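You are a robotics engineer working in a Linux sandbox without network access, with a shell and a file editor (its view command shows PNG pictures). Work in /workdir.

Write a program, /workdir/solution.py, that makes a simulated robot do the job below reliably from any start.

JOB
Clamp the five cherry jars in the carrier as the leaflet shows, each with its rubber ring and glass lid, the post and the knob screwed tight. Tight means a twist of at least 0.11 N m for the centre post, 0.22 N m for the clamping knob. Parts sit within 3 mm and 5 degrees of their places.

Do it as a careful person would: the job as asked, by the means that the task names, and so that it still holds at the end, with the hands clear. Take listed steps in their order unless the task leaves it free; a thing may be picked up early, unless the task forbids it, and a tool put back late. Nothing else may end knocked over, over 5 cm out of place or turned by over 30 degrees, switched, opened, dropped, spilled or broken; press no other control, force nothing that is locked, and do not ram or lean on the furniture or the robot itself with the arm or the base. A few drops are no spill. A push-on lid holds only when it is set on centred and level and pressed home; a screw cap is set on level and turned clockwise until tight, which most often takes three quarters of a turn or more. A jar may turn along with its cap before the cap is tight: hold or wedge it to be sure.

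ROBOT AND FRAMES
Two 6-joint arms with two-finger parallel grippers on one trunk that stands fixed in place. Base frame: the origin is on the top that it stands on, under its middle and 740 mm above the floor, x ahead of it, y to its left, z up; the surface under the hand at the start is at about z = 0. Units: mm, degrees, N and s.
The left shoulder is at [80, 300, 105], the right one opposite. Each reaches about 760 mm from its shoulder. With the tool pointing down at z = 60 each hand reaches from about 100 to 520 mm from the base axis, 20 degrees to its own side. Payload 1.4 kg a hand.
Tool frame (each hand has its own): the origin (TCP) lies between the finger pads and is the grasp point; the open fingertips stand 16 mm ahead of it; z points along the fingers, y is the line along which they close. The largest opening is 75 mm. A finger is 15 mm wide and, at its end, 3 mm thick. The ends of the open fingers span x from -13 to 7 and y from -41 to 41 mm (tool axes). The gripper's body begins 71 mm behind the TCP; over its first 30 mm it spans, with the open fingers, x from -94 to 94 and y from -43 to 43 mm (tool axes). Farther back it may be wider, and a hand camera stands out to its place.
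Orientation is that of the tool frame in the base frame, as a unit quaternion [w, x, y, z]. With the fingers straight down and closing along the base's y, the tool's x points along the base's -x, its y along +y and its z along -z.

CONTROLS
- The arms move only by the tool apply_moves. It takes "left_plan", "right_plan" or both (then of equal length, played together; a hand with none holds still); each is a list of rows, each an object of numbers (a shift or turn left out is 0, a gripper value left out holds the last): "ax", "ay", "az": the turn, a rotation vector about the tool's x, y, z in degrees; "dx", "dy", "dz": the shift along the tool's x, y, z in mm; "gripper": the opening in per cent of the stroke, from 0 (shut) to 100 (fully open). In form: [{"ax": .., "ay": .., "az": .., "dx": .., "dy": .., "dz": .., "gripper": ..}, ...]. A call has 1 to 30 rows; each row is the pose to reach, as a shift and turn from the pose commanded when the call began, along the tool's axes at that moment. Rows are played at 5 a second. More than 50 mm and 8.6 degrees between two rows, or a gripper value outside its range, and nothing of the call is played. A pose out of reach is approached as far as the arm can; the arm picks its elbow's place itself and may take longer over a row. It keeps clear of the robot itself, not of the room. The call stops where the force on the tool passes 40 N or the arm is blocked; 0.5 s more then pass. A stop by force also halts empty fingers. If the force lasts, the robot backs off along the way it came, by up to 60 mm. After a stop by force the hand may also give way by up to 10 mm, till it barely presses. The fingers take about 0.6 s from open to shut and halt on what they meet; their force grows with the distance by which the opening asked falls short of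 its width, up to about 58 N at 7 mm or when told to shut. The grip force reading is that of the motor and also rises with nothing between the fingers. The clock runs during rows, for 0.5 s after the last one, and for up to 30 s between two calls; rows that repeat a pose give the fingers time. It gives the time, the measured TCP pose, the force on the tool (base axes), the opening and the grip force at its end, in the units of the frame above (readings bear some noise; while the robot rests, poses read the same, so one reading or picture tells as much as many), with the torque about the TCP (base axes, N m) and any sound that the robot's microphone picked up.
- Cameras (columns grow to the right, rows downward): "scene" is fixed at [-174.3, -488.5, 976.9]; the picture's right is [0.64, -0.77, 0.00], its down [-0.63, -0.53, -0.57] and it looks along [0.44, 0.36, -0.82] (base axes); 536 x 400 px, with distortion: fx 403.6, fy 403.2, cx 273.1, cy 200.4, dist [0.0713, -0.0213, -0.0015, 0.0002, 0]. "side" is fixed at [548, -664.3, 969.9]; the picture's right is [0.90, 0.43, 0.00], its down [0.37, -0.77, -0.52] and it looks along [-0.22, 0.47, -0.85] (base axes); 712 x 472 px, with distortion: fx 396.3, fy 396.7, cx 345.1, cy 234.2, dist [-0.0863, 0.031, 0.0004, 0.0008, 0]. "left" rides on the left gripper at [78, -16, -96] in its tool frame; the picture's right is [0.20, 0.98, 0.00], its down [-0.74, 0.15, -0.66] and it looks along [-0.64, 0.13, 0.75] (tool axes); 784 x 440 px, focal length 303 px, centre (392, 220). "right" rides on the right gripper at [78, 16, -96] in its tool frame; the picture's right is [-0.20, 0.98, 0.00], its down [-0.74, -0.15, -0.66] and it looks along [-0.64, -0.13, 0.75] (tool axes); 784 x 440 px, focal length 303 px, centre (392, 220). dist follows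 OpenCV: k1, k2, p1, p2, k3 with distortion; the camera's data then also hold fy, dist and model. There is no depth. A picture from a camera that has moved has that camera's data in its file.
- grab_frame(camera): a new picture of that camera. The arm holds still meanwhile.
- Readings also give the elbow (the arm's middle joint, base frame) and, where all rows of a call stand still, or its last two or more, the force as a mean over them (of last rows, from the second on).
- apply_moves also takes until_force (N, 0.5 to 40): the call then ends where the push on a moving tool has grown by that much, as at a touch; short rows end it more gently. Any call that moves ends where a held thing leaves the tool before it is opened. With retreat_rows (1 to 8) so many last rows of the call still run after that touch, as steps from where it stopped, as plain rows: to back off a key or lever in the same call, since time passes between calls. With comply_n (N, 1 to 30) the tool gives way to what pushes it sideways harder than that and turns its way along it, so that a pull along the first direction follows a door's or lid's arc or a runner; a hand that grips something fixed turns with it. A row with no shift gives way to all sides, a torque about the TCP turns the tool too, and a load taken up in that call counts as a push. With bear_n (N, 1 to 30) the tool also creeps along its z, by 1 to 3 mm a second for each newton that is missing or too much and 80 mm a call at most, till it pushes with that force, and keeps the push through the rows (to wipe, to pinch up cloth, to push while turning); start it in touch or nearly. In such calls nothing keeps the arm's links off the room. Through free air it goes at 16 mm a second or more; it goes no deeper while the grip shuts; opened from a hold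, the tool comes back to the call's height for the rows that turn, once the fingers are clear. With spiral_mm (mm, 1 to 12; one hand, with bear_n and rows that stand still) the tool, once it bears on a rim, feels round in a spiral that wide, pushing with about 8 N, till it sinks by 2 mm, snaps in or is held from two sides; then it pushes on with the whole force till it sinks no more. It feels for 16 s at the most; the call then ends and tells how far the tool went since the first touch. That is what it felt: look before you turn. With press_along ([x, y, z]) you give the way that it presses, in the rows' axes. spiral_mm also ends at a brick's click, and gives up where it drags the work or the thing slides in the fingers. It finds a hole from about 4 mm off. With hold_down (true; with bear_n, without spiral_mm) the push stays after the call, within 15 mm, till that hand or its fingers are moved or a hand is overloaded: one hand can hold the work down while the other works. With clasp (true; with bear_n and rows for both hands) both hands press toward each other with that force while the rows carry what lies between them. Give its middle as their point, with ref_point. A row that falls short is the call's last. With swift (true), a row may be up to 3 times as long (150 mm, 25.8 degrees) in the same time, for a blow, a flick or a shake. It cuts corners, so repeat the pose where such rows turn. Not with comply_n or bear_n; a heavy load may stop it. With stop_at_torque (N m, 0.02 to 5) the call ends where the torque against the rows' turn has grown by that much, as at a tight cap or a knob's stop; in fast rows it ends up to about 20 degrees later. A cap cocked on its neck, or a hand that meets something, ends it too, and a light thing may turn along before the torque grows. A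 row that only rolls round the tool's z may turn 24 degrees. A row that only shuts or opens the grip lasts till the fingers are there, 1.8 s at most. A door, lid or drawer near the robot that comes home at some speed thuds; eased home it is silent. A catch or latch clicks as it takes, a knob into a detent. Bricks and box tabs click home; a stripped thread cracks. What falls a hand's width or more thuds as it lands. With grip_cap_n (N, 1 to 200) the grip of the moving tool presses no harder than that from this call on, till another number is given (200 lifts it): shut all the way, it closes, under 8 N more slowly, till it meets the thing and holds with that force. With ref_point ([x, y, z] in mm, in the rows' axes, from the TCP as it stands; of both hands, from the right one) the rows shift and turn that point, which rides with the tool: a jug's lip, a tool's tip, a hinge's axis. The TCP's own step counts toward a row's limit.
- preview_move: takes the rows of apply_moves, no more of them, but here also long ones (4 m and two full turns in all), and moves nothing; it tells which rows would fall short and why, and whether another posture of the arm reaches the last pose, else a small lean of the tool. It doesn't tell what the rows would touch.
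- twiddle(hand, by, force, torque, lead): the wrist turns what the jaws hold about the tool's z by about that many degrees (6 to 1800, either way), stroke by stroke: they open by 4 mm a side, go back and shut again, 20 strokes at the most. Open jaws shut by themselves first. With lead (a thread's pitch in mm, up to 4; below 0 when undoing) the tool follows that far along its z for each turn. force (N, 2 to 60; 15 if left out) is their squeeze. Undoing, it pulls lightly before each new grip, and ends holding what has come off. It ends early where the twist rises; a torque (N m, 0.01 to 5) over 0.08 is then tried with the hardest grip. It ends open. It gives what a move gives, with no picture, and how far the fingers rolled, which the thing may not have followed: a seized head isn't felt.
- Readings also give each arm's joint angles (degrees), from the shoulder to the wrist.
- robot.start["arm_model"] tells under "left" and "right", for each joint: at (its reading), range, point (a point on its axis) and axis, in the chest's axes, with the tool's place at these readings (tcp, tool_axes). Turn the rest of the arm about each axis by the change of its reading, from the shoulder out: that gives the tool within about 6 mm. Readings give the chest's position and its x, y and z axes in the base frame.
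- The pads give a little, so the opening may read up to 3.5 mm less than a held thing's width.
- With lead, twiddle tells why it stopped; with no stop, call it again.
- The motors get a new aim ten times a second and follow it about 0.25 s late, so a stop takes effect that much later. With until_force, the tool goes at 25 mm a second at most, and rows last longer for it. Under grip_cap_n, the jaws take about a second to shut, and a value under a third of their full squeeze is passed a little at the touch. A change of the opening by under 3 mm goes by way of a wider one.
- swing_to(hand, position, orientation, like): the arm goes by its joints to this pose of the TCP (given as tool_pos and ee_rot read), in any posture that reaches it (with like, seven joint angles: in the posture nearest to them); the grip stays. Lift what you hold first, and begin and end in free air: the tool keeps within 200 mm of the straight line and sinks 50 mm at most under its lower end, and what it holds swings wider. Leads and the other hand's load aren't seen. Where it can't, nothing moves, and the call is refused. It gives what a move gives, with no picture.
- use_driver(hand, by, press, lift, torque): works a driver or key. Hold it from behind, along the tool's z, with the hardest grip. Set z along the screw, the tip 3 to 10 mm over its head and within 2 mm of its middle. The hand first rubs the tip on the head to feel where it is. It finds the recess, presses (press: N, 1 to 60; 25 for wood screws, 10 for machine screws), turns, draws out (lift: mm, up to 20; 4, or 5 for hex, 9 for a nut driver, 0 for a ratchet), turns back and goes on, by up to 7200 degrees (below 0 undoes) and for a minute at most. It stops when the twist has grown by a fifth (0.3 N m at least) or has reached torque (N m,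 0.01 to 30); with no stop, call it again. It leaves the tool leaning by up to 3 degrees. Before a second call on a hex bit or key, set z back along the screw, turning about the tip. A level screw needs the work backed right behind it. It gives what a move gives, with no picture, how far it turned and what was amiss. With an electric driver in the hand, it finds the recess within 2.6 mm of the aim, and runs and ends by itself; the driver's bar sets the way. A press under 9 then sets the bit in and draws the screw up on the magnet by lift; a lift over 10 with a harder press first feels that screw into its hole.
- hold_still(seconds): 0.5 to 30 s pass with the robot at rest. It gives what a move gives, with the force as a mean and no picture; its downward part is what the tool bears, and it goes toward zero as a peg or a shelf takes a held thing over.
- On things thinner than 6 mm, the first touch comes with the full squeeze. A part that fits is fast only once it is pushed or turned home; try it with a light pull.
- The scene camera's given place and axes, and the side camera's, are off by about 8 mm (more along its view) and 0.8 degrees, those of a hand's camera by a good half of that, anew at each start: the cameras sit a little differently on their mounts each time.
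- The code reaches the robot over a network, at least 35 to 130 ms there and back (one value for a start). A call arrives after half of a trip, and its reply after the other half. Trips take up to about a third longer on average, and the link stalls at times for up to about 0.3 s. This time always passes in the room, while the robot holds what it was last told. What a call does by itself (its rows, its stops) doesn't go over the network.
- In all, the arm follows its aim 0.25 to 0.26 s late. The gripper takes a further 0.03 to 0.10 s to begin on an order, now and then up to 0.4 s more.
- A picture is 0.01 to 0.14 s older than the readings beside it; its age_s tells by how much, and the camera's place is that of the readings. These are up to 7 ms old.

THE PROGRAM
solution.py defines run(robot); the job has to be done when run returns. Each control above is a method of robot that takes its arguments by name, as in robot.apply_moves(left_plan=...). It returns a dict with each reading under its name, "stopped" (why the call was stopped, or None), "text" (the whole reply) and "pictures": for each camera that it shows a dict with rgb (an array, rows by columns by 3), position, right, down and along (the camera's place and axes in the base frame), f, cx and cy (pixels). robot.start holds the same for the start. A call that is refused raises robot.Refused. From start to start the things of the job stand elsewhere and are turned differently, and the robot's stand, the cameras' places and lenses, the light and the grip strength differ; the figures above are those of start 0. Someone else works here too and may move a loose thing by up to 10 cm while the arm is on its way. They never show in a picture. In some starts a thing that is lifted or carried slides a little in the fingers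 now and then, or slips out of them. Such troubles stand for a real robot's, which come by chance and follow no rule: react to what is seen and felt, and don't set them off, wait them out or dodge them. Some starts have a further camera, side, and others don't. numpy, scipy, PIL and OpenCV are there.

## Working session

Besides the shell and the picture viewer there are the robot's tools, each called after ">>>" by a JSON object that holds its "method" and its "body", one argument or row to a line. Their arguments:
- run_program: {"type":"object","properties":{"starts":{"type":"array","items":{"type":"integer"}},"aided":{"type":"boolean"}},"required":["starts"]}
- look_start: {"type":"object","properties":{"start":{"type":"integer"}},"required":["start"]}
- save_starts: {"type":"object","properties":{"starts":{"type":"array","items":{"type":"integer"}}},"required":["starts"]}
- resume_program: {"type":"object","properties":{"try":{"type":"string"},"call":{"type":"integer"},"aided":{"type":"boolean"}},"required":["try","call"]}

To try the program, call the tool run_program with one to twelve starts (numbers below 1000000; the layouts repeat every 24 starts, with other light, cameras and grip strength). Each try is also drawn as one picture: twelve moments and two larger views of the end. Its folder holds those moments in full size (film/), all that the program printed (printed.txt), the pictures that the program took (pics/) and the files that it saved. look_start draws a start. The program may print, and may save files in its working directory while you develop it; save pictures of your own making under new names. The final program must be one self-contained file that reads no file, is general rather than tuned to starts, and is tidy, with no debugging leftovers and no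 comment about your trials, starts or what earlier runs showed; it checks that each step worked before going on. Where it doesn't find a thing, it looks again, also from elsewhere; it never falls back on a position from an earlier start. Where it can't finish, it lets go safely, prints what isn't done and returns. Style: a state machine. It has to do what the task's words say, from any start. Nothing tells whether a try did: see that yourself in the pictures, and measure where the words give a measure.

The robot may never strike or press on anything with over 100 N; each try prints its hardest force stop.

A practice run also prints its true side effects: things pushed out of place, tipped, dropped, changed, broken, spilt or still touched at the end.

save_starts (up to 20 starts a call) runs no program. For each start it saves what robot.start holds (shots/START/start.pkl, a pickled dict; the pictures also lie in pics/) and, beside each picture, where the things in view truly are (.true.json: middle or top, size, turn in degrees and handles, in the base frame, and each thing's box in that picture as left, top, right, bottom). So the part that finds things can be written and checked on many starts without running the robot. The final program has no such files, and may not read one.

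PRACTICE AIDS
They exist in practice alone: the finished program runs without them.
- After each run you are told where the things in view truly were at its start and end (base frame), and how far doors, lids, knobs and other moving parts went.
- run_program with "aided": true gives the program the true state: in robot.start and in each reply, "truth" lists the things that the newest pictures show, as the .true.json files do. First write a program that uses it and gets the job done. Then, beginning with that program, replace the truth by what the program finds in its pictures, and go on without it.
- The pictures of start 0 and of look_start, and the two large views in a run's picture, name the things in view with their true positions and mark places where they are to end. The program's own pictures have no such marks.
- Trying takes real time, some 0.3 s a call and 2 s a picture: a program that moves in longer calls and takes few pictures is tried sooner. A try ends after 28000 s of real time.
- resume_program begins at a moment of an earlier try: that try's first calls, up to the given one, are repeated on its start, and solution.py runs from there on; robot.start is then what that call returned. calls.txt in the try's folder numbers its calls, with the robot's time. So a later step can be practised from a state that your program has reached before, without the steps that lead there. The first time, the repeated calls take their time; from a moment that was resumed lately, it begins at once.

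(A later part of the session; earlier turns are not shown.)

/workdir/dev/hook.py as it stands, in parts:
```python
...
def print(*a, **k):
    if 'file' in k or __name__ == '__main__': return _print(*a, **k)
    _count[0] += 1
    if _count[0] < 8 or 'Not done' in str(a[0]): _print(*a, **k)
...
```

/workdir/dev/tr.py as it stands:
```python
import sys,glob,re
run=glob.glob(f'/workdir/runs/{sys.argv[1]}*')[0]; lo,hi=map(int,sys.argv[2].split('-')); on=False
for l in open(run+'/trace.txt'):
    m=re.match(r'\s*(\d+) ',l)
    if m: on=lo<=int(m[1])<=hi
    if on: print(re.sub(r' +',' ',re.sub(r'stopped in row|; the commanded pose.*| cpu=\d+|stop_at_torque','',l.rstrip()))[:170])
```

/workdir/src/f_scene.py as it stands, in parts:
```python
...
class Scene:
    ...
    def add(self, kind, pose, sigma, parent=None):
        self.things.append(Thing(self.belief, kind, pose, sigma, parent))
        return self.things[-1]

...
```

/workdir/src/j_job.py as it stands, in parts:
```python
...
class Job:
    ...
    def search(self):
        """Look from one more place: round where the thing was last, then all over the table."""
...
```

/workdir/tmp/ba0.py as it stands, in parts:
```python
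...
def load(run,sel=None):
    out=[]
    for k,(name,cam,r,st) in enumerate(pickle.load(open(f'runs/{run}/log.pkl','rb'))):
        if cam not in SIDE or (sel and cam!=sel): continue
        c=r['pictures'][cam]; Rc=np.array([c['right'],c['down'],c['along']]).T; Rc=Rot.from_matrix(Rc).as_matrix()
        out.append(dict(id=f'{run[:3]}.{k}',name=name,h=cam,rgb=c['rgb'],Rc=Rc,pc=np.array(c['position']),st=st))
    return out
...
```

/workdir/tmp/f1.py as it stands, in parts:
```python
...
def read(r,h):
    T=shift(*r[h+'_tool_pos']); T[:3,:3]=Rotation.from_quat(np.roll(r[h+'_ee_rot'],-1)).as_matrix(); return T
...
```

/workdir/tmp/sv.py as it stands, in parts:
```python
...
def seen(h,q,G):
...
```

```bash
cd /workdir && grep -h "out of reach" runs/020_start*/trace.txt | sed 's/.*out of reach/out of reach/' | cut -c1-220 | sed 's/row [0-9]*/row N/g' | sort | uniq -c | sort -rn | head; cat > tmp/l1.py <<'EOF'
import pickle,sys,glob
for run in sys.argv[1:]:
    log=pickle.load(open(f'runs/{run}/log.pkl','rb')); seen=set()
    for n,k,kw,out in log:
        if 'out of reach' in out.get('text',''):
            h='left' if 'left hand out' in out['text'] else 'right'
            key=tuple(round(x/5) for x in out[h+'_joint angles'])
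            if key in seen: continue
            seen.add(key)
            print(run[-2:],n,h,out[h+'_tool_pos'],out[h+'_joint angles'],out[h+'_elbow'],[l for l in out['text'].split('\n') if 'out of reach' in l][0][55:330])
EOF
python tmp/l1.py 020_start{25,28,29,31,32,34} | cut -c1-420 | head -30
```

```text
     60 out of reach, approached as far as the arm can: row N (row N: the arm would meet the robot's body; short by 4.0 mm and 0.0 degrees)
     51 out of reach, approached as far as the arm can: row N (row N: the arm would meet the robot's body; short by 7.0 mm and 0.0 degrees)
     48 out of reach, approached as far as the arm can: row N (row N: the arm would meet the robot's body; short by 6.0 mm and 0.0 degrees)
     35 out of reach, approached as far as the arm can: row N (row N: the arm would meet the robot's body; short by 4.0 mm and 0.0 degrees) | stops so far: 1, the hardest at 40 N
     30 out of reach, approached as far as the arm can: row N (row N: the arm would meet the robot's body; short by 7.0 mm and 0.0 degrees) | stops so far: 1, the hardest at 40 N
     24 out of reach, approached as far as the arm can: row N (row N: the arm would meet the robot's body; short by 3.0 mm and 0.0 degrees)
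     14 out of reach, approached as far as the arm can: row N (row N: the arm would meet the robot's body; short by 12.0 mm and 0.0 degrees) | stops so far: 1, the hardest at 40 N
     10 out of reach, approached as far as the arm can: row N (row N: the arm would meet the robot's body; short by 6.0 mm and 0.0 degrees) | stops so far: 1, the hardest at 40 N
     10 out of reach, approached as far as the arm can: row N (row N: the arm would meet the robot's body; short by 5.0 mm and 0.0 degrees)
      7 out of reach, approached as far as the arm can: row N (row N: the arm would meet the robot's body; short by 9.0 mm and 0.0 degrees)
25 545 right [188.9, -256.6, 64.3] [16.7, -18.6, 0.0, 134.1, 65.1, 89.0, 2.1] [-1.9, -317.8, 355.2] an: row 4 (row 4: the arm would meet the robot's body; short by 7.0 mm and 1.0 degrees)
25 571 right [182.0, -258.2, 67.7] [16.8, -20.7, 0.0, 134.6, 66.6, 89.2, 3.0] [-9.9, -321.0, 352.0] an: row 3 (row 3: the arm would meet the robot's body; short by 5.0 mm and 0.0 degrees)
25 597 right [181.1, -258.5, 70.6] [16.8, -20.8, 0.0, 134.1, 67.5, 89.2, 3.1] [-11.0, -320.9, 351.9] an: row 3 (row 3: the arm would meet the robot's body; short by 7.0 mm and 0.0 degrees)
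25 610 right [182.4, -259.9, 70.0] [16.0, -20.1, 0.0, 133.8, 67.5, 89.0, 2.4] [-8.2, -319.1, 352.9] an: row 3 (row 3: the arm would meet the robot's body; short by 7.0 mm and 0.0 degrees)
29 227 left [204.9, 319.2, 66.4] [-8.3, -18.2, 0.0, 133.0, 64.0, 89.1, -0.8] [-1.9, 290.9, 356.0] n: row 2 (row 2: the arm would meet the robot's body; short by 3.0 mm and 0.0 degrees)
32 614 right [211.2, -265.1, 119.1] [12.2, -39.5, 0.0, 132.2, 63.9, 87.1, -8.4] [-85.1, -330.9, 308.9] an: row 2 (row 2: the arm would meet the robot's body; short by 33.0 mm and 7.0 degrees)
32 628 right [192.0, -253.0, 119.6] [18.4, -40.7, 0.0, 132.0, 67.5, 87.3, -6.5] [-83.9, -348.0, 305.0] an: row 2 (row 2: the arm would meet the robot's body; short by 41.0 mm and 4.0 degrees)
32 642 right [183.2, -250.0, 120.3] [20.9, -41.2, 0.0, 131.8, 69.3, 87.5, -5.7] [-84.0, -354.9, 304.0] an: row 2 (row 2: the arm would meet the robot's body; short by 38.0 mm and 2.0 degrees)
32 656 right [177.6, -246.8, 120.1] [23.1, -41.4, 0.0, 131.8, 70.3, 87.6, -5.1] [-81.9, -360.0, 303.1] an: row 2 (row 2: the arm would meet the robot's body; short by 12.0 mm and 0.0 degrees)
32 754 right [172.3, -244.5, 119.9] [24.4, -41.7, 0.0, 131.8, 71.2, 87.4, -4.5] [-82.0, -363.8, 302.2] an: row 2 (row 2: the arm would meet the robot's body; short by 12.0 mm and 0.0 degrees)
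32 910 right [166.4, -241.6, 58.6] [41.0, -17.6, 0.0, 136.2, 67.6, 92.7, -24.2] [14.8, -339.0, 356.9] an: row 2 (row 2: the arm would meet the robot's body; short by 8.0 mm and 0.0 degrees)
34 555 right [144.2, -423.5, 63.2] [-54.9, -19.4, 0.0, 134.3, 61.9, 91.4, 2.3] [21.1, -244.0, 354.0] an: row 4 (row 4: the arm would meet the robot's body; short by 3.0 mm and 0.0 degrees)
34 568 right [142.5, -422.6, 73.1] [-53.9, -20.0, 0.0, 132.4, 64.6, 91.2, -2.3] [19.1, -243.1, 353.0] an: row 3 (row 3: the arm would meet the robot's body; short by 11.0 mm and 2.0 degrees)
34 581 right [143.7, -422.4, 73.6] [-53.4, -20.2, 0.0, 132.4, 64.6, 91.2, -3.1] [18.0, -243.0, 353.0] an: row 3 (row 3: the arm would meet the robot's body; short by 12.0 mm and 0.0 degrees)
34 607 right [141.6, -422.6, 67.5] [-55.2, -19.9, 0.0, 133.7, 63.3, 91.2, 0.7] [19.9, -242.8, 352.8] an: row 3 (row 3: the arm would meet the robot's body; short by 6.0 mm and 1.0 degrees)
```

```bash
cd /workdir && cat > tmp/k1.py <<'EOF'
import re,sys,numpy as np
for run in sys.argv[1:]:
    L=open(f'runs/{run}/trace.txt').read().split('\n'); st=''; out=[]
    for i,l in enumerate(L):
        m=re.match(r'\d+ ([A-Z]+) (\w*)',l)
        if m:
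            st=m[1]+m[2]
            if st=='GRASPknob': out.append('\n')
        m=re.match(r'\s*(\d+) \dr rel\[(.*?)\] tilt (\S+).*F\[(.*?)\]',l)
        if m and st=='SEATknob' and 'LOOK' in L[i+1]:
            F=float(m[4].split()[2]); k=re.search(r'rel\[(.*?)\]',L[i+1]); v=np.array(k[1].split(),float)
            if F>3: out.append(f'({v[0]:.1f},{v[1]:.1f}|{v[2]:.1f} F{F:.0f})')
    print(run,' '.join(out))
EOF
python tmp/k1.py 020_start28 020_start29; timeout 100 python dev/show.py 020_start28 688,692,698,700 2.2 "(220,60,580,360)"
```

```text
020_start28 
 (0.0,-0.2|8.9 F6) (0.4,0.5|8.5 F11) (0.2,0.1|8.7 F9) (0.4,0.1|8.4 F9) (0.2,0.4|8.5 F7) (0.3,0.3|8.5 F9) (0.5,0.9|8.4 F9) (0.2,0.6|8.4 F7) (-0.6,-0.7|9.5 F11) (0.3,0.4|8.3 F5) (0.6,1.0|8.1 F8) (-1.8,-2.3|9.3 F10) (-0.0,0.4|-1.5 F4) 
 (0.7,1.3|8.1 F6) (0.6,1.0|8.1 F8) (0.7,0.8|8.3 F8) (0.5,0.9|8.3 F7) (0.5,0.8|8.4 F6) (0.8,1.1|8.6 F9) (1.0,0.9|8.2 F6) (0.8,0.8|8.4 F9) (0.8,0.6|8.5 F7) (0.7,0.4|8.3 F10) (-0.4,-0.9|9.2 F12) (0.6,0.5|8.6 F5) 
 (1.3,1.2|7.9 F9) (0.7,0.7|8.6 F7) (1.4,1.1|8.1 F7) (1.1,0.6|8.5 F6) (0.7,0.8|8.4 F8) (0.2,-1.1|9.2 F10) (1.6,1.5|7.8 F6) (-0.3,-0.2|8.9 F8) (-0.8,-1.4|8.7 F5) (1.0,1.0|8.7 F4) (1.0,0.9|8.9 F10) (1.6,1.4|7.7 F8) 
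 (0.8,0.1|8.5 F7) (0.6,0.4|8.5 F7) (0.6,-0.1|8.5 F12) (0.6,-0.0|8.5 F10) (0.6,0.1|8.5 F5) (0.9,0.2|8.1 F5) (0.7,0.3|8.4 F7) (0.7,-0.0|8.3 F11) (0.8,-0.0|8.4 F8) (-1.2,-0.1|9.4 F9) (-0.4,-1.2|9.4 F6) 
 (0.5,0.4|9.1 F7) (0.3,0.4|8.9 F8) (0.4,-0.0|8.8 F10) (0.4,0.2|8.8 F5) (0.4,0.2|8.7 F4) (-1.3,-0.6|9.9 F12) (1.0,0.3|8.6 F9) (0.6,0.7|8.7 F6) (0.8,0.2|8.7 F10) (0.4,0.4|8.8 F7) (0.6,0.5|9.0 F9) (0.5,0.2|8.8 F7) 
 (0.7,0.4|8.8 F8) (0.3,0.4|9.0 F7) (0.3,0.3|8.8 F11) (0.4,0.2|8.9 F8) (0.4,0.2|8.8 F9) (-1.3,-1.5|10.0 F12)
020_start29 
 (0.2,0.3|8.9 F9) (-0.3,-0.0|8.6 F11) (-0.0,-0.4|9.0 F11) (0.2,-0.3|8.8 F11) (-0.1,-0.2|8.7 F11) (0.0,-0.1|8.6 F12) (0.3,0.4|8.6 F10) (0.3,0.2|8.6 F6) (0.1,0.1|8.7 F11) (0.3,0.2|8.6 F12) (-0.1,0.1|8.6 F9) (-0.0,0.3|8.6 F12) 
 (0.6,0.6|8.6 F5) (0.5,0.7|8.3 F5) (0.1,0.3|8.8 F10) (0.1,0.4|8.4 F12) (0.1,0.4|8.5 F12) (0.2,0.4|8.2 F7) (0.9,0.7|8.2 F8) (-0.8,-0.8|9.3 F13) (0.6,0.3|8.4 F10) (0.9,0.4|8.1 F11) (-1.5,-0.5|9.2 F10) (1.0,0.6|8.1 F11) 
 (1.0,0.5|8.5 F10) (0.5,0.3|8.4 F7) (0.7,0.5|8.5 F9) (0.4,0.6|8.4 F9) (0.4,0.5|8.5 F9) (0.8,0.5|8.4 F10) (0.9,0.8|8.2 F8) (-0.8,-1.1|9.4 F8) (0.5,0.2|8.9 F9) (0.8,0.6|8.5 F10) (0.4,0.3|8.3 F7) (-1.1,-0.5|9.3 F14) 
 (1.0,1.1|7.9 F7) (0.9,0.7|8.0 F12) (0.8,0.7|8.0 F9) (0.9,1.0|7.9 F7) (0.8,0.9|8.0 F8) (0.8,0.9|8.1 F8) 
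 (1.0,0.9|8.2 F4) (-1.1,-0.7|9.3 F12) (0.8,0.5|8.8 F10) (0.5,0.4|8.6 F9) (0.5,0.5|8.7 F10) (0.5,0.6|8.5 F10) (1.0,0.9|8.3 F9) (-0.5,-1.0|9.4 F13) (0.7,0.4|8.8 F7) (0.9,0.7|8.2 F13) (0.7,0.5|8.7 F10) (-0.4,0.6|-0.5 F4) 
 (1.3,1.3|8.2 F7) (-1.8,0.5|9.3 F12) (1.3,0.9|8.2 F7) (0.0,-0.2|9.0 F11) (1.7,1.1|8.8 F8) (2.1,1.6|7.6 F10) (-1.7,-0.9|8.7 F7) (-0.4,0.1|8.7 F9) (0.1,-0.1|8.6 F11) (-1.0,-0.9|8.7 F9) (-0.1,0.5|8.6 F12) (0.1,0.3|-0.7 F4) 

['0688', '0692', '0698', '0700']
```

View /workdir/tmp/a.png

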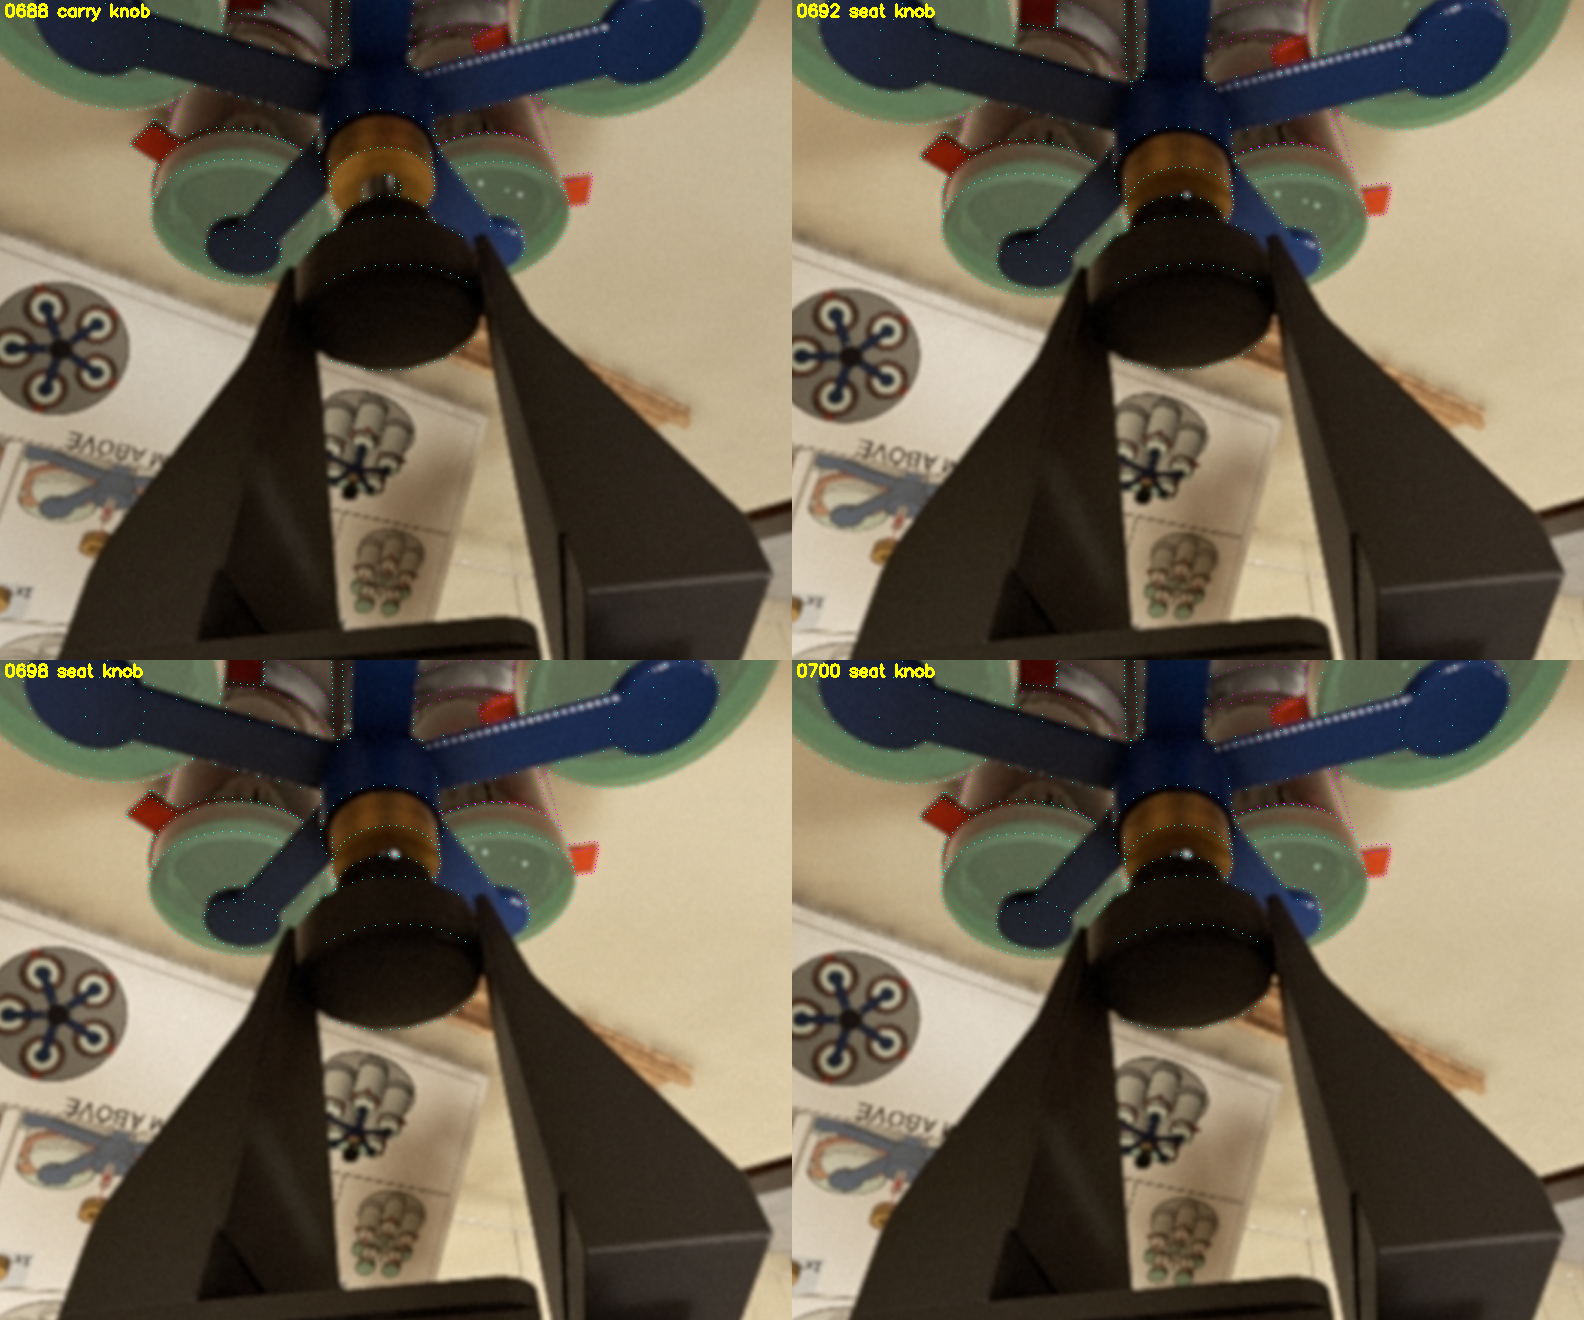

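```bash
cd /workdir && grep -E "^[0-9]+ (APPROACH|STRADDLE|SEARCH)|OFFSET|TROUBLE" runs/020_start31/trace.txt | cut -c1-100 | head -40 | tail -28; grep -n "STOP" runs/020_start31/trace.txt | grep force | head -2 | cut -c1-60
```

```text
255 APPROACH jar left at [680 319 -0] pitch 52 -> SPOT[350 360 0] t=563 cpu=100
281 APPROACH jar left at [352 362 0] pitch 0 -> [259 -23 8] t=610 cpu=106
OFFSET True [0.8 0.5 0.0 0.0] [258 -23 46]y29t0
307 APPROACH ring left at [482 325 16] pitch 8 -> [323 84 74] t=678 cpu=127
OFFSET True [1.4 -0.1 0.1 1.2] [322 81 76]y-79t0
333 APPROACH ring left at [483 405 16] pitch 0 -> [335 -39 75] t=730 cpu=138
OFFSET True [1.9 0.2 0.0 0.4] [333 -45 76]y-67t0
357 APPROACH ring left at [482 245 16] pitch 0 -> [252 55 74] t=775 cpu=148
359 APPROACH ring left at [482 245 16] pitch 0 -> [252 55 74] t=783 cpu=150
361 APPROACH ring left at [482 245 16] pitch 8 -> [252 55 74] t=788 cpu=153
364 APPROACH ring left at [482 245 16] pitch 0 -> [252 55 74] t=797 cpu=156
OFFSET True [0.5 -0.2 0.1 6.3] [255 54 76]y-15t0
389 APPROACH ring left at [252 55 74] pitch 8 -> [252 55 74] t=845 cpu=165
TROUBLE stopped in row 3 (left hand): the force on the tool passed its limit at 44 N (the readings a
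401 APPROACH ring left at [252 55 74] pitch 8 -> [252 55 74] t=867 cpu=169
TROUBLE stopped in row 3 (left hand): the force on the tool passed its limit at 41 N (the readings a
413 APPROACH ring left at [252 55 74] pitch 8 -> [252 55 74] t=886 cpu=173
TROUBLE stopped in row 3 (left hand): the force on the tool passed its limit at 44 N (the readings a
425 APPROACH ring left at [252 55 74] pitch 8 -> [252 55 75] t=904 cpu=177
TROUBLE the fingers missed the ring
438 APPROACH ring left at [252 55 74] pitch 8 -> [252 55 75] t=924 cpu=182
TROUBLE stopped in row 2 (left hand): the force on the tool passed its limit at 43 N (the readings a
450 APPROACH ring left at [252 55 74] pitch 8 -> [252 55 75] t=941 cpu=186
TROUBLE stopped in row 3 (left hand): the force on the tool passed its limit at 42 N (the readings a
462 APPROACH ring left at [252 55 74] pitch 8 -> [252 55 75] t=961 cpu=190
TROUBLE stopped in row 3 (left hand): the force on the tool passed its limit at 42 N (the readings a
474 APPROACH ring left at [252 55 74] pitch 8 -> [252 55 75] t=978 cpu=194
TROUBLE stopped in row 3 (left hand): the force on the tool passed its limit at 43 N (the readings a
448:  398 3r hand[0.1 1.5 9.6 -0.1 -0.7 -0.1] F[-1 -0 18] Tz
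465:  410 3r hand[0.3 0.9 9.4 -0.4 -0.9 0.2] F[-2 -1 16] Tz 
```

```bash
cd /workdir && python dev/tr.py 020_start28 336-352 | cut -c1-140; python dev/tr.py 020_start28 574-582 | cut -c1-140; grep -E "^[0-9]+ (APPROACH|STRADDLE|SEARCH)|OFFSET|TROUBLE" runs/020_start32/trace.txt | cut -c1-100 | head -40 | tail -28
```

```text
 336 LOOK seen hand[-35.9 11.7 38.5 0.3 0.2 88.2] r
336 CHOOSE t=745
336 APPROACH ring left at [483 404 16] pitch 8 -> [347 62 74] t=745
 337 LOOK seen hand[-33.8 38.3 38.5 -0.0 0.3 -36.1] r
 338 8r hand[1.8 1.0 40.5 -0.4 -0.3 -0.1] F[-3 -1 -0] Tz -0.01 gap 19.6/0
 339 LOOK seen hand[0.6 2.5 40.8 -0.3 -0.2 0.1] r
339 GRASP ring t=753
 340 6r hand[-0.9 -1.2 7.5 -0.4 0.2 -0.0] F[6 1 1] Tz -0.02 gap 19.6/0
 341 LOOK seen hand[-2.2 -0.8 6.9 -0.5 0.4 -0.1] r
 342 3r hand[0.3 0.5 1.7 0.2 0.1 0.2] F[1 1 2] Tz -0.02 gap 19.6/0
 343 LOOK seen hand[0.4 0.5 1.9 0.2 0.1 0.1] r
 344 3r hand[0.4 0.3 0.0 0.2 0.1 0.1] F[3 -0 1] Tz 0.02 gap 19.6/0
 345 2r hand[1.7 1.9 1.5 0.5 -0.7 0.1] F[-0 -1 0] Tz 0.00 gap 0.0/13 STOP 2 (left hand): the held thing left the tool
TROUBLE the fingers missed the ring
345 RECOVER ring t=763
 346 2r rel[136.1 -341.9 -57.9] tilt 0.3 yaw 43 F[1 0 0] Tz -0.03 gap 10.1/0
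 347 8r rel[136.1 -341.9 -57.9] tilt 0.3 yaw 43 F[-4 -2 -1] Tz -0.01 gap 10.1/0
 348 LOOK UNSEEN rel[136.1 -341.9 -57.9] tilt 0.3 yaw 43
348 CHOOSE t=767
348 APPROACH ring left at [483 404 16] pitch 8 -> [347 62 74] t=767
 349 LOOK seen hand[0.4 19.6 63.6 0.1 -1.6 40.9] r
349 CHOOSE t=767
349 APPROACH ring left at [501 395 -0] pitch 8 -> [347 62 74] t=767
 350 LOOK UNSEEN hand[0.4 19.6 63.6 0.1 -1.6 40.9]
 351 9r hand[-1.6 -0.4 40.5 0.2 0.5 0.4] F[-2 -0 -1] Tz 0.05 gap 18.9/0
 352 LOOK UNSEEN hand[-1.6 -0.4 40.5 0.2 0.5 0.4]
352 CHOOSE t=778
352 APPROACH ring left at [482 245 16] pitch 8 -> [347 62 74] t=778
 574 2r hand[-1.4 0.2 0.2 -0.1 0.3 0.3] F[0 -4 4] Tz -0.06 gap 56.0/22
 575 5r rel[142.3 181.4 -60.0] tilt 0.2 yaw -137 F[-0 0 -2] Tz -0.01 gap 56.0/23
 576 LOOK seen rel[142.9 181.6 -60.2] tilt 0.5 yaw -136 l inhand[-0.5 0.0 0.3 0.3 -0.1 0.2]
576 CARRY lid t=1198
 577 23r rel[68.9 148.3 54.9] tilt 19.2 yaw -121 F[-0 1 0] Tz 0.01 gap 24.8/0 STOP 9 (left hand): the held thing left the tool
TROUBLE 9 (left hand): the held thing left the tool
577 RECOVER lid t=1203
 578 2r rel[69.0 148.3 53.9] tilt 19.2 yaw -121 F[0 -0 -0] Tz -0.01 gap 34.6/0
 579 7r rel[69.2 148.1 -76.5] tilt 0.1 yaw -121 F[-0 2 -2] Tz 0.00 gap 34.6/0
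 580 LOOK UNSEEN rel[69.2 148.1 -76.5] tilt 0.1 yaw -121 cLLwRJJJLLP
580 CHOOSE t=1207
580 SEARCH lid t=1207
 581 4r F[2 -3 2] Tz -0.07 gap 34.6/0
 582 LOOK seen cLlLwRJJJLL
582 CHOOSE t=1210
582 APPROACH lid left at [148 6 -0] pitch 0 -> [347 62 76] t=1210
243 APPROACH jar left at [359 579 -0] pitch 0 -> [347 89 8] t=529 cpu=95
OFFSET True [0.9 0.5 0.0 0.0] [347 87 46]y-27t0
271 APPROACH jar left at [620 469 0] pitch 38 -> SPOT[290 460 0] t=610 cpu=117
296 APPROACH jar left at [291 463 0] pitch 0 -> [273 113 8] t=659 cpu=123
OFFSET True [0.5 0.6 0.1 0.0] [272 111 46]y-61t0
322 APPROACH ring left at [491 316 16] pitch 0 -> [273 190 74] t=723 cpu=141
OFFSET True [0.8 -0.2 0.1 2.1] [274 184 76]y-52t0
347 APPROACH ring left at [484 237 16] pitch 0 -> [270 115 74] t=774 cpu=153
OFFSET True [1.1 -0.2 0.1 1.0] [277 114 76]y22t0
372 APPROACH ring left at [497 395 16] pitch 0 -> [345 214 74] t=830 cpu=163
376 APPROACH ring left at [503 476 16] pitch 0 -> [345 214 74] t=841 cpu=166
OFFSET True [0.2 -0.0 0.1 0.9] [348 216 76]y65t0
400 APPROACH ring left at [499 396 16] pitch 8 -> [391 153 74] t=885 cpu=174
OFFSET True [1.8 -0.3 0.1 5.2] [397 148 76]y-2t0
427 APPROACH ring left at [392 151 74] pitch 8 -> [391 153 74] t=936 cpu=182
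TROUBLE the fingers missed the ring
440 APPROACH ring left at [392 151 73] pitch 8 -> [391 153 74] t=961 cpu=186
TROUBLE the fingers missed the ring
453 APPROACH ring left at [508 555 16] pitch 24 -> [347 90 75] t=983 cpu=190
OFFSET True [0.6 -0.3 0.1 1.6] [347 92 76]y87t0
477 APPROACH lid left at [334 -39 -0] pitch 8 -> [391 153 76] t=1024 cpu=198
OFFSET True [0.6 -0.3 0.0 0.0] [391 150 84]y53t0
504 APPROACH lid left at [151 33 -0] pitch 8 -> [347 90 77] t=1071 cpu=205
OFFSET True [0.7 -0.3 0.1 0.0] [346 87 84]y161t0
530 APPROACH lid left at [118 -125 -0] pitch 0 -> [271 190 76] t=1114 cpu=212
OFFSET True [0.7 0.2 0.1 0.0] [272 188 84]y178t0
556 APPROACH lid right at [351 -237 -0] pitch 0 -> SPOT[250 -60 0] t=1171 cpu=222
581 APPROACH lid left at [249 -60 0] pitch 0 -> [346 214 76] t=1219 cpu=229
```

```bash
cd /workdir && python dev/tr.py 020_start31 357-389 | cut -c1-130 | grep -v " [0-9]*r hand"; python dev/tr.py 020_start32 408-427 | cut -c1-130| grep -v " [0-9]*r hand"; timeout 100 python dev/show.py 020_start28 333-344 1.6 "(220,40,560,300)"
```

```text
 357 LOOK seen rel[0.4 -1.8 0.2] tilt 0.0 yaw -0 cllrrRJrJJJJP
OFFSET True [1.9 0.2 0.0 0.4] [333 -45 76]y-67t0
357 CHOOSE t=775
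357 APPROACH ring left at [482 245 16] pitch 0 -> [252 55 74] t=775
 359 LOOK seen hand[-15.0 -118.4 62.3 -0.9 -2.7 57.5] rrrRJ
359 CHOOSE t=783
359 APPROACH ring left at [482 245 16] pitch 0 -> [252 55 74] t=783
 361 LOOK seen hand[-32.1 -96.5 59.9 -2.2 -2.1 104.0] rr
361 CHOOSE t=788
361 APPROACH ring left at [482 245 16] pitch 8 -> [252 55 74] t=788
 362 LOOK seen hand[3.5 -79.3 59.0 -7.7 -0.6 7.3] rr
 364 LOOK seen hand[-16.2 28.7 38.6 -0.6 -0.1 -80.1] rr
364 CHOOSE t=797
364 APPROACH ring left at [482 245 16] pitch 0 -> [252 55 74] t=797
 365 LOOK seen hand[-8.9 -13.5 39.4 6.4 -4.0 28.6] rr
 367 LOOK seen hand[3.3 1.4 40.7 0.5 -0.5 -0.1] rr
367 GRASP ring t=803
 369 LOOK seen hand[-2.1 0.6 10.7 0.2 0.3 -0.2] rr
 371 LOOK seen hand[1.1 0.5 2.1 0.2 0.2 -0.1] rr
 374 5r rel[196.9 224.4 -42.5] tilt 0.1 yaw -171 F[5 -0 0] Tz -0.04 gap 4.0/12
 375 LOOK seen rel[195.4 226.3 -42.7] tilt 0.3 yaw -170 rr inhand[0.2 0.6 -0.1 -0.0 -0.1 -0.2]
375 CARRY ring t=815
 376 30r rel[29.3 87.4 43.8] tilt 6.5 yaw 44 F[2 -2 1] Tz 0.02 gap 4.0/12
 377 3r rel[25.2 73.8 44.8] tilt 5.9 yaw 36 F[-0 -1 -0] Tz 0.00 gap 4.0/13
 378 LOOK seen rel[26.0 74.4 44.8] tilt 6.0 yaw 36 cllrrrRRJJ inhand[0.1 0.6 0.0 -0.0 -0.1 -0.1]
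 379 9r rel[0.8 -0.5 39.4] tilt 8.3 yaw 0 F[-0 -1 0] Tz 0.06 gap 4.0/12
 380 LOOK seen rel[1.4 0.1 39.5] tilt 8.3 yaw 0 cllwkrRRJJJllP inhand[0.1 0.6 -0.0 -0.0 -0.1 -0.1]
 381 6r rel[-0.1 -1.1 22.4] tilt 7.9 yaw -0 F[0 -0 1] Tz 0.01 gap 4.0/12
 382 LOOK seen rel[0.0 -0.8 22.9] tilt 7.8 yaw -0 cllwkrRRJJJllP inhand[0.2 0.6 -0.0 -0.0 -0.1 -0.2]
382 HOOK ring t=832
 383 5r rel[0.1 1.1 11.3] tilt 8.1 yaw 0 F[-1 -1 1] Tz 0.01 gap 4.0/12
 384 LOOK seen rel[-0.8 0.0 11.4] tilt 8.2 yaw -0 cllwkrRRJJJllP inhand[0.2 0.6 -0.0 -0.0 -0.1 -0.2]
 385 4r rel[-1.1 0.4 6.5] tilt 8.0 yaw 0 F[-0 -0 2] Tz 0.01 gap 4.0/12
 386 4r rel[0.6 -0.8 6.7] tilt 7.9 yaw 0 F[-1 2 -1] Tz -0.03 gap 4.0/13
386 RELEASE ring t=842
 387 2r rel[3.4 -3.4 6.9] tilt 8.9 yaw 0 F[0 -1 2] Tz 0.03 gap 15.0/0
 388 5r rel[0.0 -0.0 0.0] tilt 0.0 yaw 0 F[-0 -0 -1] Tz -0.03 gap 15.0/0
388 CHECK ring t=845
 389 LOOK seen rel[-0.3 0.3 -0.2] tilt 0.1 yaw -6 cllkrRRJJllP
OFFSET True [0.5 -0.2 0.1 6.3] [255 54 76]y-15t0
389 CHOOSE t=845
389 APPROACH ring left at [252 55 74] pitch 8 -> [252 55 74] t=845
 408 LOOK seen hand[0.1 -1.3 0.6 -0.4 -0.1 -0.1] r
 412 5r rel[82.4 253.5 -41.9] tilt 0.3 yaw -176 F[-2 -1 -0] Tz -0.02 gap 4.8/14
 413 LOOK seen rel[82.3 254.2 -39.9] tilt 4.3 yaw -175 rr inhand[0.7 1.7 -0.4 3.5 -2.2 -0.3]
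413 CARRY ring t=906
 414 30r rel[14.1 95.2 36.6] tilt 6.0 yaw 37 F[3 0 1] Tz 0.01 gap 4.8/14
 415 2r rel[13.8 88.3 37.9] tilt 6.0 yaw 34 F[-2 1 -1] Tz 0.01 gap 4.8/14
 416 LOOK seen rel[11.9 89.8 38.3] tilt 6.1 yaw 34 clkrRRJJP inhand[0.7 1.6 -0.4 3.3 -2.2 -0.5]
 417 9r rel[1.4 -1.3 40.5] tilt 8.0 yaw -0 F[1 -1 1] Tz 0.05 gap 4.8/14
 418 LOOK seen rel[0.1 -0.3 40.8] tilt 8.0 yaw 0 cllsRrRRJJJP inhand[0.6 1.5 -0.3 3.3 -2.2 -0.5]
 419 6r rel[-0.3 -1.2 21.9] tilt 8.0 yaw 0 F[1 -1 1] Tz 0.03 gap 4.2/10
 420 LOOK seen rel[-0.6 -0.5 22.1] tilt 8.0 yaw 0 cllsRrRRJJJP inhand[0.6 1.5 -0.2 3.3 -2.3 -0.4]
420 HOOK ring t=924
 421 5r rel[-1.6 0.7 10.2] tilt 8.0 yaw 0 F[2 -2 0] Tz 0.01 gap 4.2/9
 422 LOOK seen rel[-2.2 0.0 9.8] tilt 7.9 yaw -0 clsRrRRJJJJP inhand[0.6 1.5 -0.1 3.3 -2.3 -0.4]
 423 3r rel[-1.5 0.5 8.9] tilt 7.9 yaw 0 F[-0 -0 1] Tz 0.01 gap 4.2/9
 424 4r rel[1.5 -1.0 7.8] tilt 8.1 yaw 0 F[-2 1 -0] Tz -0.04 gap 4.2/9
424 RELEASE ring t=933
 425 2r rel[2.7 -2.0 8.2] tilt 8.2 yaw 0 F[-3 1 -2] Tz -0.01 gap 15.0/0
 426 5r rel[0.0 0.0 0.0] tilt 0.0 yaw 0 F[0 0 -1] Tz 0.01 gap 15.0/0
426 CHECK ring t=936
 427 LOOK seen rel[1.0 -1.5 -0.3] tilt 0.1 yaw 5 clllswRrRRJJP
OFFSET True [1.8 -0.3 0.1 5.2] [397 148 76]y-2t0
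427 CHOOSE t=936
427 APPROACH ring left at [392 151 74] pitch 8 -> [391 153 74] t=936
['0334', '0336', '0337', '0339', '0341', '0343']
```

View /workdir/tmp/a.png

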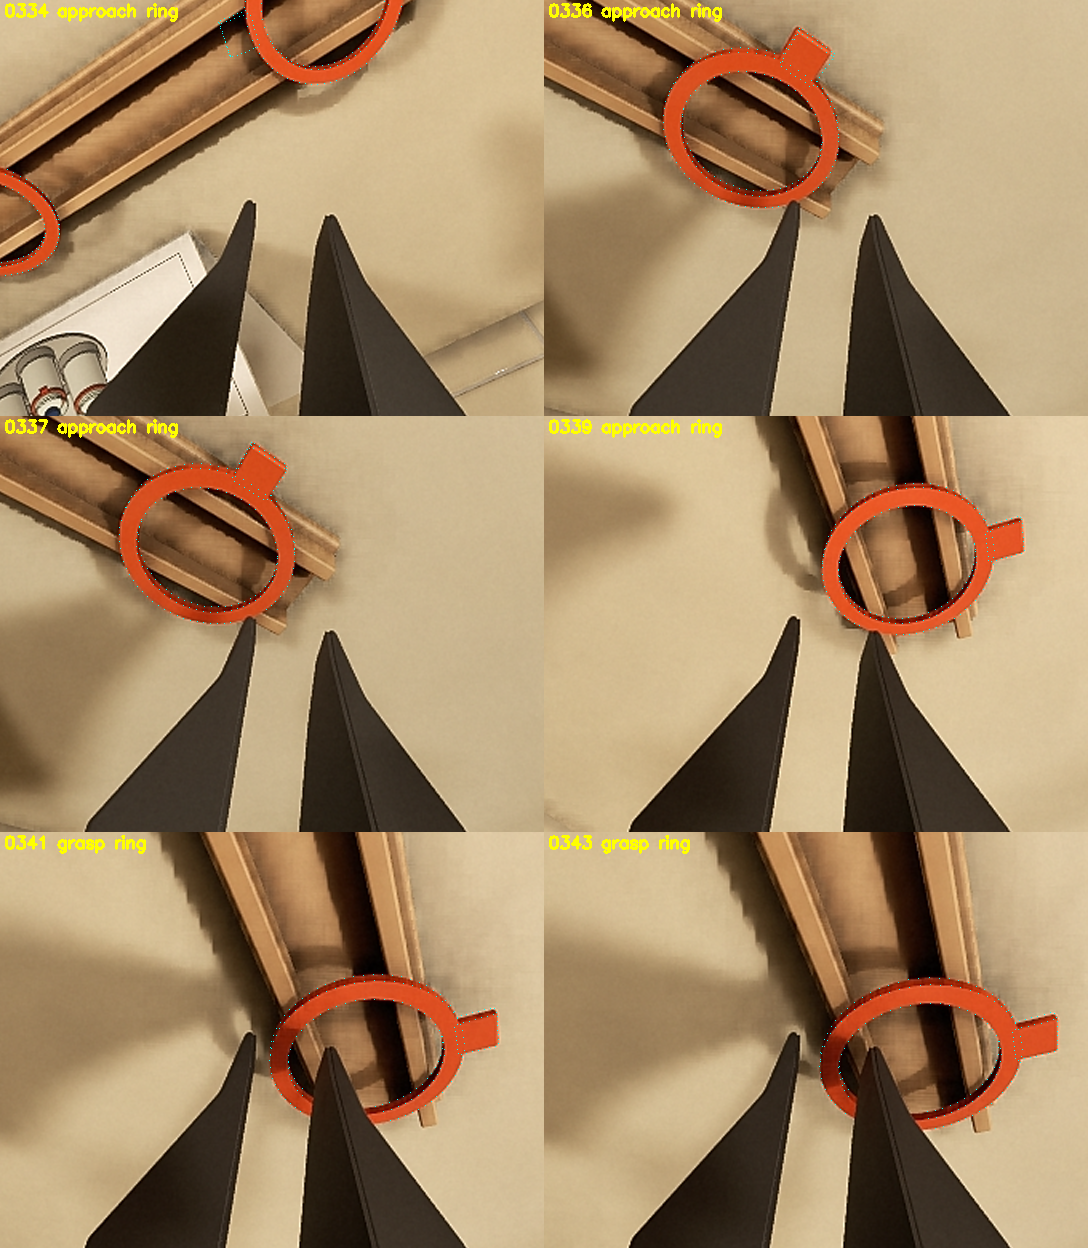

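```bash
cd /workdir && timeout 100 python dev/show.py 020_start31 382,384,389 1.7 "(230,20,540,300)"; cp tmp/a.png tmp/b1.png;  timeout 100 python dev/show.py 020_start32 420,422,427 1.7 "(230,20,540,300)"; python -c "
import cv2,numpy as np
cv2.imwrite('tmp/a.png',np.vstack([cv2.imread('tmp/b1.png'),cv2.imread('tmp/a.png')]))"; cat > tmp/k2.py <<'EOF'
import re,sys,glob,numpy as np
for run in sorted(glob.glob(f'runs/{sys.argv[1]}*')):
    L=open(f'{run}/trace.txt').read().split('\n')
    for i,l in enumerate(L):
        if re.match(r'\d+ HOOK',l) and len(L)>i+11:
            g=lambda l:re.search(r'rel\[(.*?)\]',l)[1]; F=lambda l:re.search(r'F\[(.*?)\]',l)[1]
            try:
              j=next(j for j in range(i,i+16) if L[j].startswith('OFFSET')); r=next(j for j in range(i,i+16) if 'RELEASE' in L[j])
              print(run[-2:],l.split()[0],re.search(r'inhand\[.*\]',L[i+2])[0],re.search(r'gap \S+',L[i+1])[0],'|',g(L[r-2]),'F',F(L[r-2]),'|',g(L[r-1]),'F',F(L[r-1]),'|',g(L[r+1]),'|',L[j][12:32])
            except Exception as e: pass
EOF
python tmp/k2.py 020; python tmp/k2.py 019
```

```text
['0382', '0384', '0389']
['0420', '0422', '0427']
25 322 inhand[-1.8 -1.1 0.2 -3.0 0.5 -2.8] gap 4.5/14 | 0.7 0.4 6.7 F 1 -2 1 | -0.8 -0.6 7.3 F -1 1 -0 | -1.0 -0.6 7.4 | [0.9 0.0 0.1 0.6] [1
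25 348 inhand[-0.6 0.7 0.0 0.5 0.4 1.6] gap 4.8/13 | -1.4 -0.9 8.1 F 1 -0 0 | 0.5 0.5 6.0 F -0 -1 2 | 3.4 3.1 6.6 | [0.8 0.1 0.1 0.5] [1
25 372 inhand[0.3 0.5 -0.1 0.1 -0.3 0.0] gap 5.5/14 | 0.7 0.2 6.4 F 1 -0 2 | -1.4 1.1 6.7 F -0 -1 -2 | -0.9 1.4 7.5 | [1.1 -0.0 0.1 0.9] [
25 396 inhand[0.4 -0.6 -0.3 -0.1 0.0 0.4] gap 5.5/12 | 1.7 1.7 7.8 F 0 -1 1 | -0.7 -0.7 7.0 F -2 2 -1 | -1.2 -1.9 7.1 | [1.0 -0.1 0.1 0.6] [
25 422 inhand[-0.1 0.6 -0.1 -0.1 0.0 0.5] gap 4.0/14 | -0.8 0.2 7.2 F 1 -0 1 | 0.7 1.0 6.6 F 1 -0 1 | 2.2 1.8 6.6 | [0.7 -0.1 0.0 2.5] [
28 300 inhand[1.7 -1.7 0.2 -4.2 -3.3 3.0] gap 4.5/13 | -0.9 -0.7 7.5 F 2 -2 1 | 0.6 1.2 8.3 F -1 1 -0 | 0.7 1.3 7.9 | [1.6 -0.1 0.0 0.0] [
28 325 inhand[-0.8 0.5 0.8 0.3 -2.1 2.5] gap 3.5/11 | 0.8 -0.4 6.3 F 1 -2 1 | -1.2 0.8 7.8 F -2 3 -2 | -1.6 1.4 7.8 | [0.8 0.2 0.1 1.3] [3
28 371 inhand[1.3 0.7 0.7 0.9 0.3 -4.0] gap 5.6/8 | 0.6 0.4 6.5 F 1 -1 1 | 0.5 -1.0 6.3 F -1 1 -1 | -1.2 -2.0 6.8 | [0.5 -0.0 0.0 0.1] [
28 396 inhand[1.9 0.9 0.1 1.0 0.2 -3.8] gap 4.5/9 | 0.3 1.2 8.7 F -1 0 -1 | 0.5 -0.5 7.8 F -2 2 -2 | 1.0 -1.5 7.6 | [1.0 -0.1 0.1 0.5] [
28 449 inhand[-0.5 0.5 0.1 -0.0 -0.1 1.5] gap 5.2/12 | -0.6 0.8 7.7 F 0 -3 1 | -0.2 -0.3 7.2 F -1 2 -1 | 0.8 -1.6 7.6 | [1.1 -0.2 0.1 4.2] [
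29 295 inhand[-0.2 1.2 0.2 2.7 -1.4 0.4] gap 5.2/13 | 0.8 -0.1 7.4 F 2 -4 1 | -0.8 1.3 9.3 F -2 3 -2 | -0.5 1.6 9.0 | [0.3 -0.1 0.1 0.1] [
29 322 inhand[0.2 -0.7 -0.0 -1.7 0.4 -4.0] gap 3.4/13 | 1.1 -0.4 7.6 F 1 2 2 | -0.9 -0.3 6.7 F -1 0 1 | -1.8 -0.6 6.5 | [1.4 -0.3 0.1 2.2] [
29 351 inhand[-5.3 -0.4 0.1 -1.7 0.2 -11.7] gap 5.0/14 | 1.7 -0.2 7.5 F 0 -1 1 | -0.4 -1.0 7.3 F -1 1 -1 | -2.5 0.3 8.0 | [0.4 0.1 0.1 0.9] [2
29 375 inhand[2.2 1.6 -0.5 3.7 -3.7 -3.5] gap 4.3/14 | -0.6 0.4 7.3 F 0 -2 1 | 1.8 -0.3 7.1 F -0 -0 0 | 3.0 -2.7 7.5 | [0.4 0.2 0.1 1.7] [3
29 428 inhand[-0.1 0.5 -0.2 0.1 -0.1 0.8] gap 5.6/13 | -0.4 -1.6 7.5 F -1 -2 -1 | 0.2 1.1 7.5 F -2 -2 -0 | 0.2 1.4 7.3 | [1.3 -0.0 0.1 0.9] [
31 326 inhand[-2.1 0.8 0.3 1.5 0.6 3.8] gap 3.8/13 | 0.4 0.9 9.0 F -1 0 0 | 0.1 0.4 6.4 F -0 0 0 | -3.6 0.5 6.8 | [1.4 -0.1 0.1 1.2] [
31 350 inhand[0.7 -0.4 0.8 -0.1 -0.1 1.7] gap 4.6/13 | 0.3 -0.8 5.6 F 2 -2 2 | 1.0 0.3 6.2 F -2 2 -1 | 2.0 0.7 6.3 | [1.9 0.2 0.0 0.4] [3
31 382 inhand[0.2 0.6 -0.0 -0.0 -0.1 -0.2] gap 4.0/12 | -1.1 0.4 6.5 F -0 -0 2 | 0.6 -0.8 6.7 F -1 2 -1 | 3.4 -3.4 6.9 | [0.5 -0.2 0.1 6.3] [
31 587 inhand[4.3 1.4 21.6 -5.3 -2.6 20.8] gap 5.8/0 | 1.3 -1.0 -14.2 F -1 0 -2 | -0.5 -1.5 -13.9 F 0 -0 0 | -1.2 -2.2 -13.8 | [1.1 -0.3 0.1 8.5] [
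32 340 inhand[-0.3 0.8 0.7 0.7 -0.6 1.4] gap 3.8/10 | 1.2 -0.3 6.5 F 0 -0 1 | -0.1 0.5 6.2 F 2 -0 2 | -3.8 0.9 6.7 | [0.8 -0.2 0.1 2.1] [
32 365 inhand[-0.6 -0.4 -0.3 0.3 -0.2 -1.7] gap 4.8/13 | 0.8 0.0 7.8 F 0 0 0 | -0.3 0.2 7.0 F 2 -0 -1 | -2.4 0.4 7.3 | [1.1 -0.2 0.1 1.0] [
32 393 inhand[-0.2 0.6 0.5 0.6 0.7 0.2] gap 5.4/13 | -0.3 -1.1 6.4 F 0 0 0 | 0.5 -0.3 6.7 F 3 -0 2 | 1.9 1.8 7.0 | [0.2 -0.0 0.1 0.9] [
32 420 inhand[0.6 1.5 -0.1 3.3 -2.3 -0.4] gap 4.2/9 | -1.5 0.5 8.9 F -0 -0 1 | 1.5 -1.0 7.8 F -2 1 -0 | 2.7 -2.0 8.2 | [1.8 -0.3 0.1 5.2] [
32 470 inhand[0.7 -0.9 1.5 -2.8 0.8 -4.5] gap 3.5/12 | 0.4 -0.2 6.2 F -1 1 0 | -1.1 0.9 5.4 F 1 -1 1 | -2.1 1.7 5.6 | [0.6 -0.3 0.1 1.6] [
34 302 inhand[-0.1 0.5 0.7 0.3 -0.3 0.2] gap 4.0/12 | -0.8 -0.9 6.9 F -0 0 1 | 0.6 0.9 6.1 F -2 -1 -1 | 2.7 2.3 6.9 | [0.5 -0.2 0.2 0.8] [
34 341 inhand[0.3 -0.6 -1.1 -1.2 2.0 3.3] gap 5.0/7 | -0.4 -1.1 7.6 F 0 0 0 | -0.1 1.0 9.0 F -1 -0 -1 | 0.3 1.3 8.3 | [0.4 -0.4 0.0 1.1] [
34 392 inhand[-0.3 0.6 -0.2 -0.1 0.1 0.9] gap 5.0/6 | 0.4 -0.2 7.7 F -0 -0 1 | -0.2 0.0 6.9 F 1 -0 1 | -1.6 1.6 6.7 | [0.4 -0.4 0.1 3.8] [
34 442 inhand[0.4 0.5 0.1 -0.2 -0.2 -0.6] gap 4.7/12 | 0.9 -0.2 6.4 F 3 1 1 | -1.4 0.7 7.3 F -1 -1 -2 | -1.5 0.7 7.5 | [0.9 -0.3 0.0 0.0] [
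34 493 inhand[1.2 0.9 -0.5 0.8 1.1 -3.1] gap 4.3/13 | 0.1 -1.9 7.6 F 3 1 1 | -0.2 0.6 8.2 F -3 -2 0 | -0.7 1.6 9.0 | [0.6 -0.1 0.1 0.5] [
33 839 inhand[-0.6 -0.7 0.4 -0.9 -1.0 -2.0] gap 5.0/14 | 0.3 0.4 7.0 F 0 0 1 | -1.0 -0.3 5.3 F -3 2 -1 | -3.0 -1.3 5.5 | [0.7 -1.4 0.3 0.7] [
33 864 inhand[0.6 0.4 -0.1 -0.5 0.2 -1.3] gap 5.5/14 | 0.9 -1.2 6.7 F 0 -1 1 | -0.3 0.7 5.5 F -0 -1 0 | -3.8 1.6 5.7 | [0.9 -1.4 0.4 0.7] [
33 889 inhand[-1.0 -0.5 0.1 -0.2 -0.7 -3.0] gap 5.2/14 | -0.4 -0.5 5.8 F 1 -2 1 | 0.4 0.9 7.3 F -2 3 -1 | 0.4 1.0 7.0 | [0.4 -0.5 0.3 0.6] [
33 913 inhand[-0.1 -0.6 0.4 -0.7 -0.7 -0.8] gap 5.0/14 | -0.1 -0.4 6.8 F 1 -1 1 | 0.7 -0.2 6.0 F -3 2 -1 | 0.9 0.6 5.4 | [1.1 -1.2 0.4 1.2] [
33 937 inhand[0.0 -0.4 0.2 0.3 -0.3 -0.4] gap 4.8/14 | -1.0 0.6 6.5 F 1 -1 0 | 1.8 -0.6 7.2 F -4 2 -2 | 3.3 -1.7 7.9 | [1.7 -1.0 0.4 0.2] [
```

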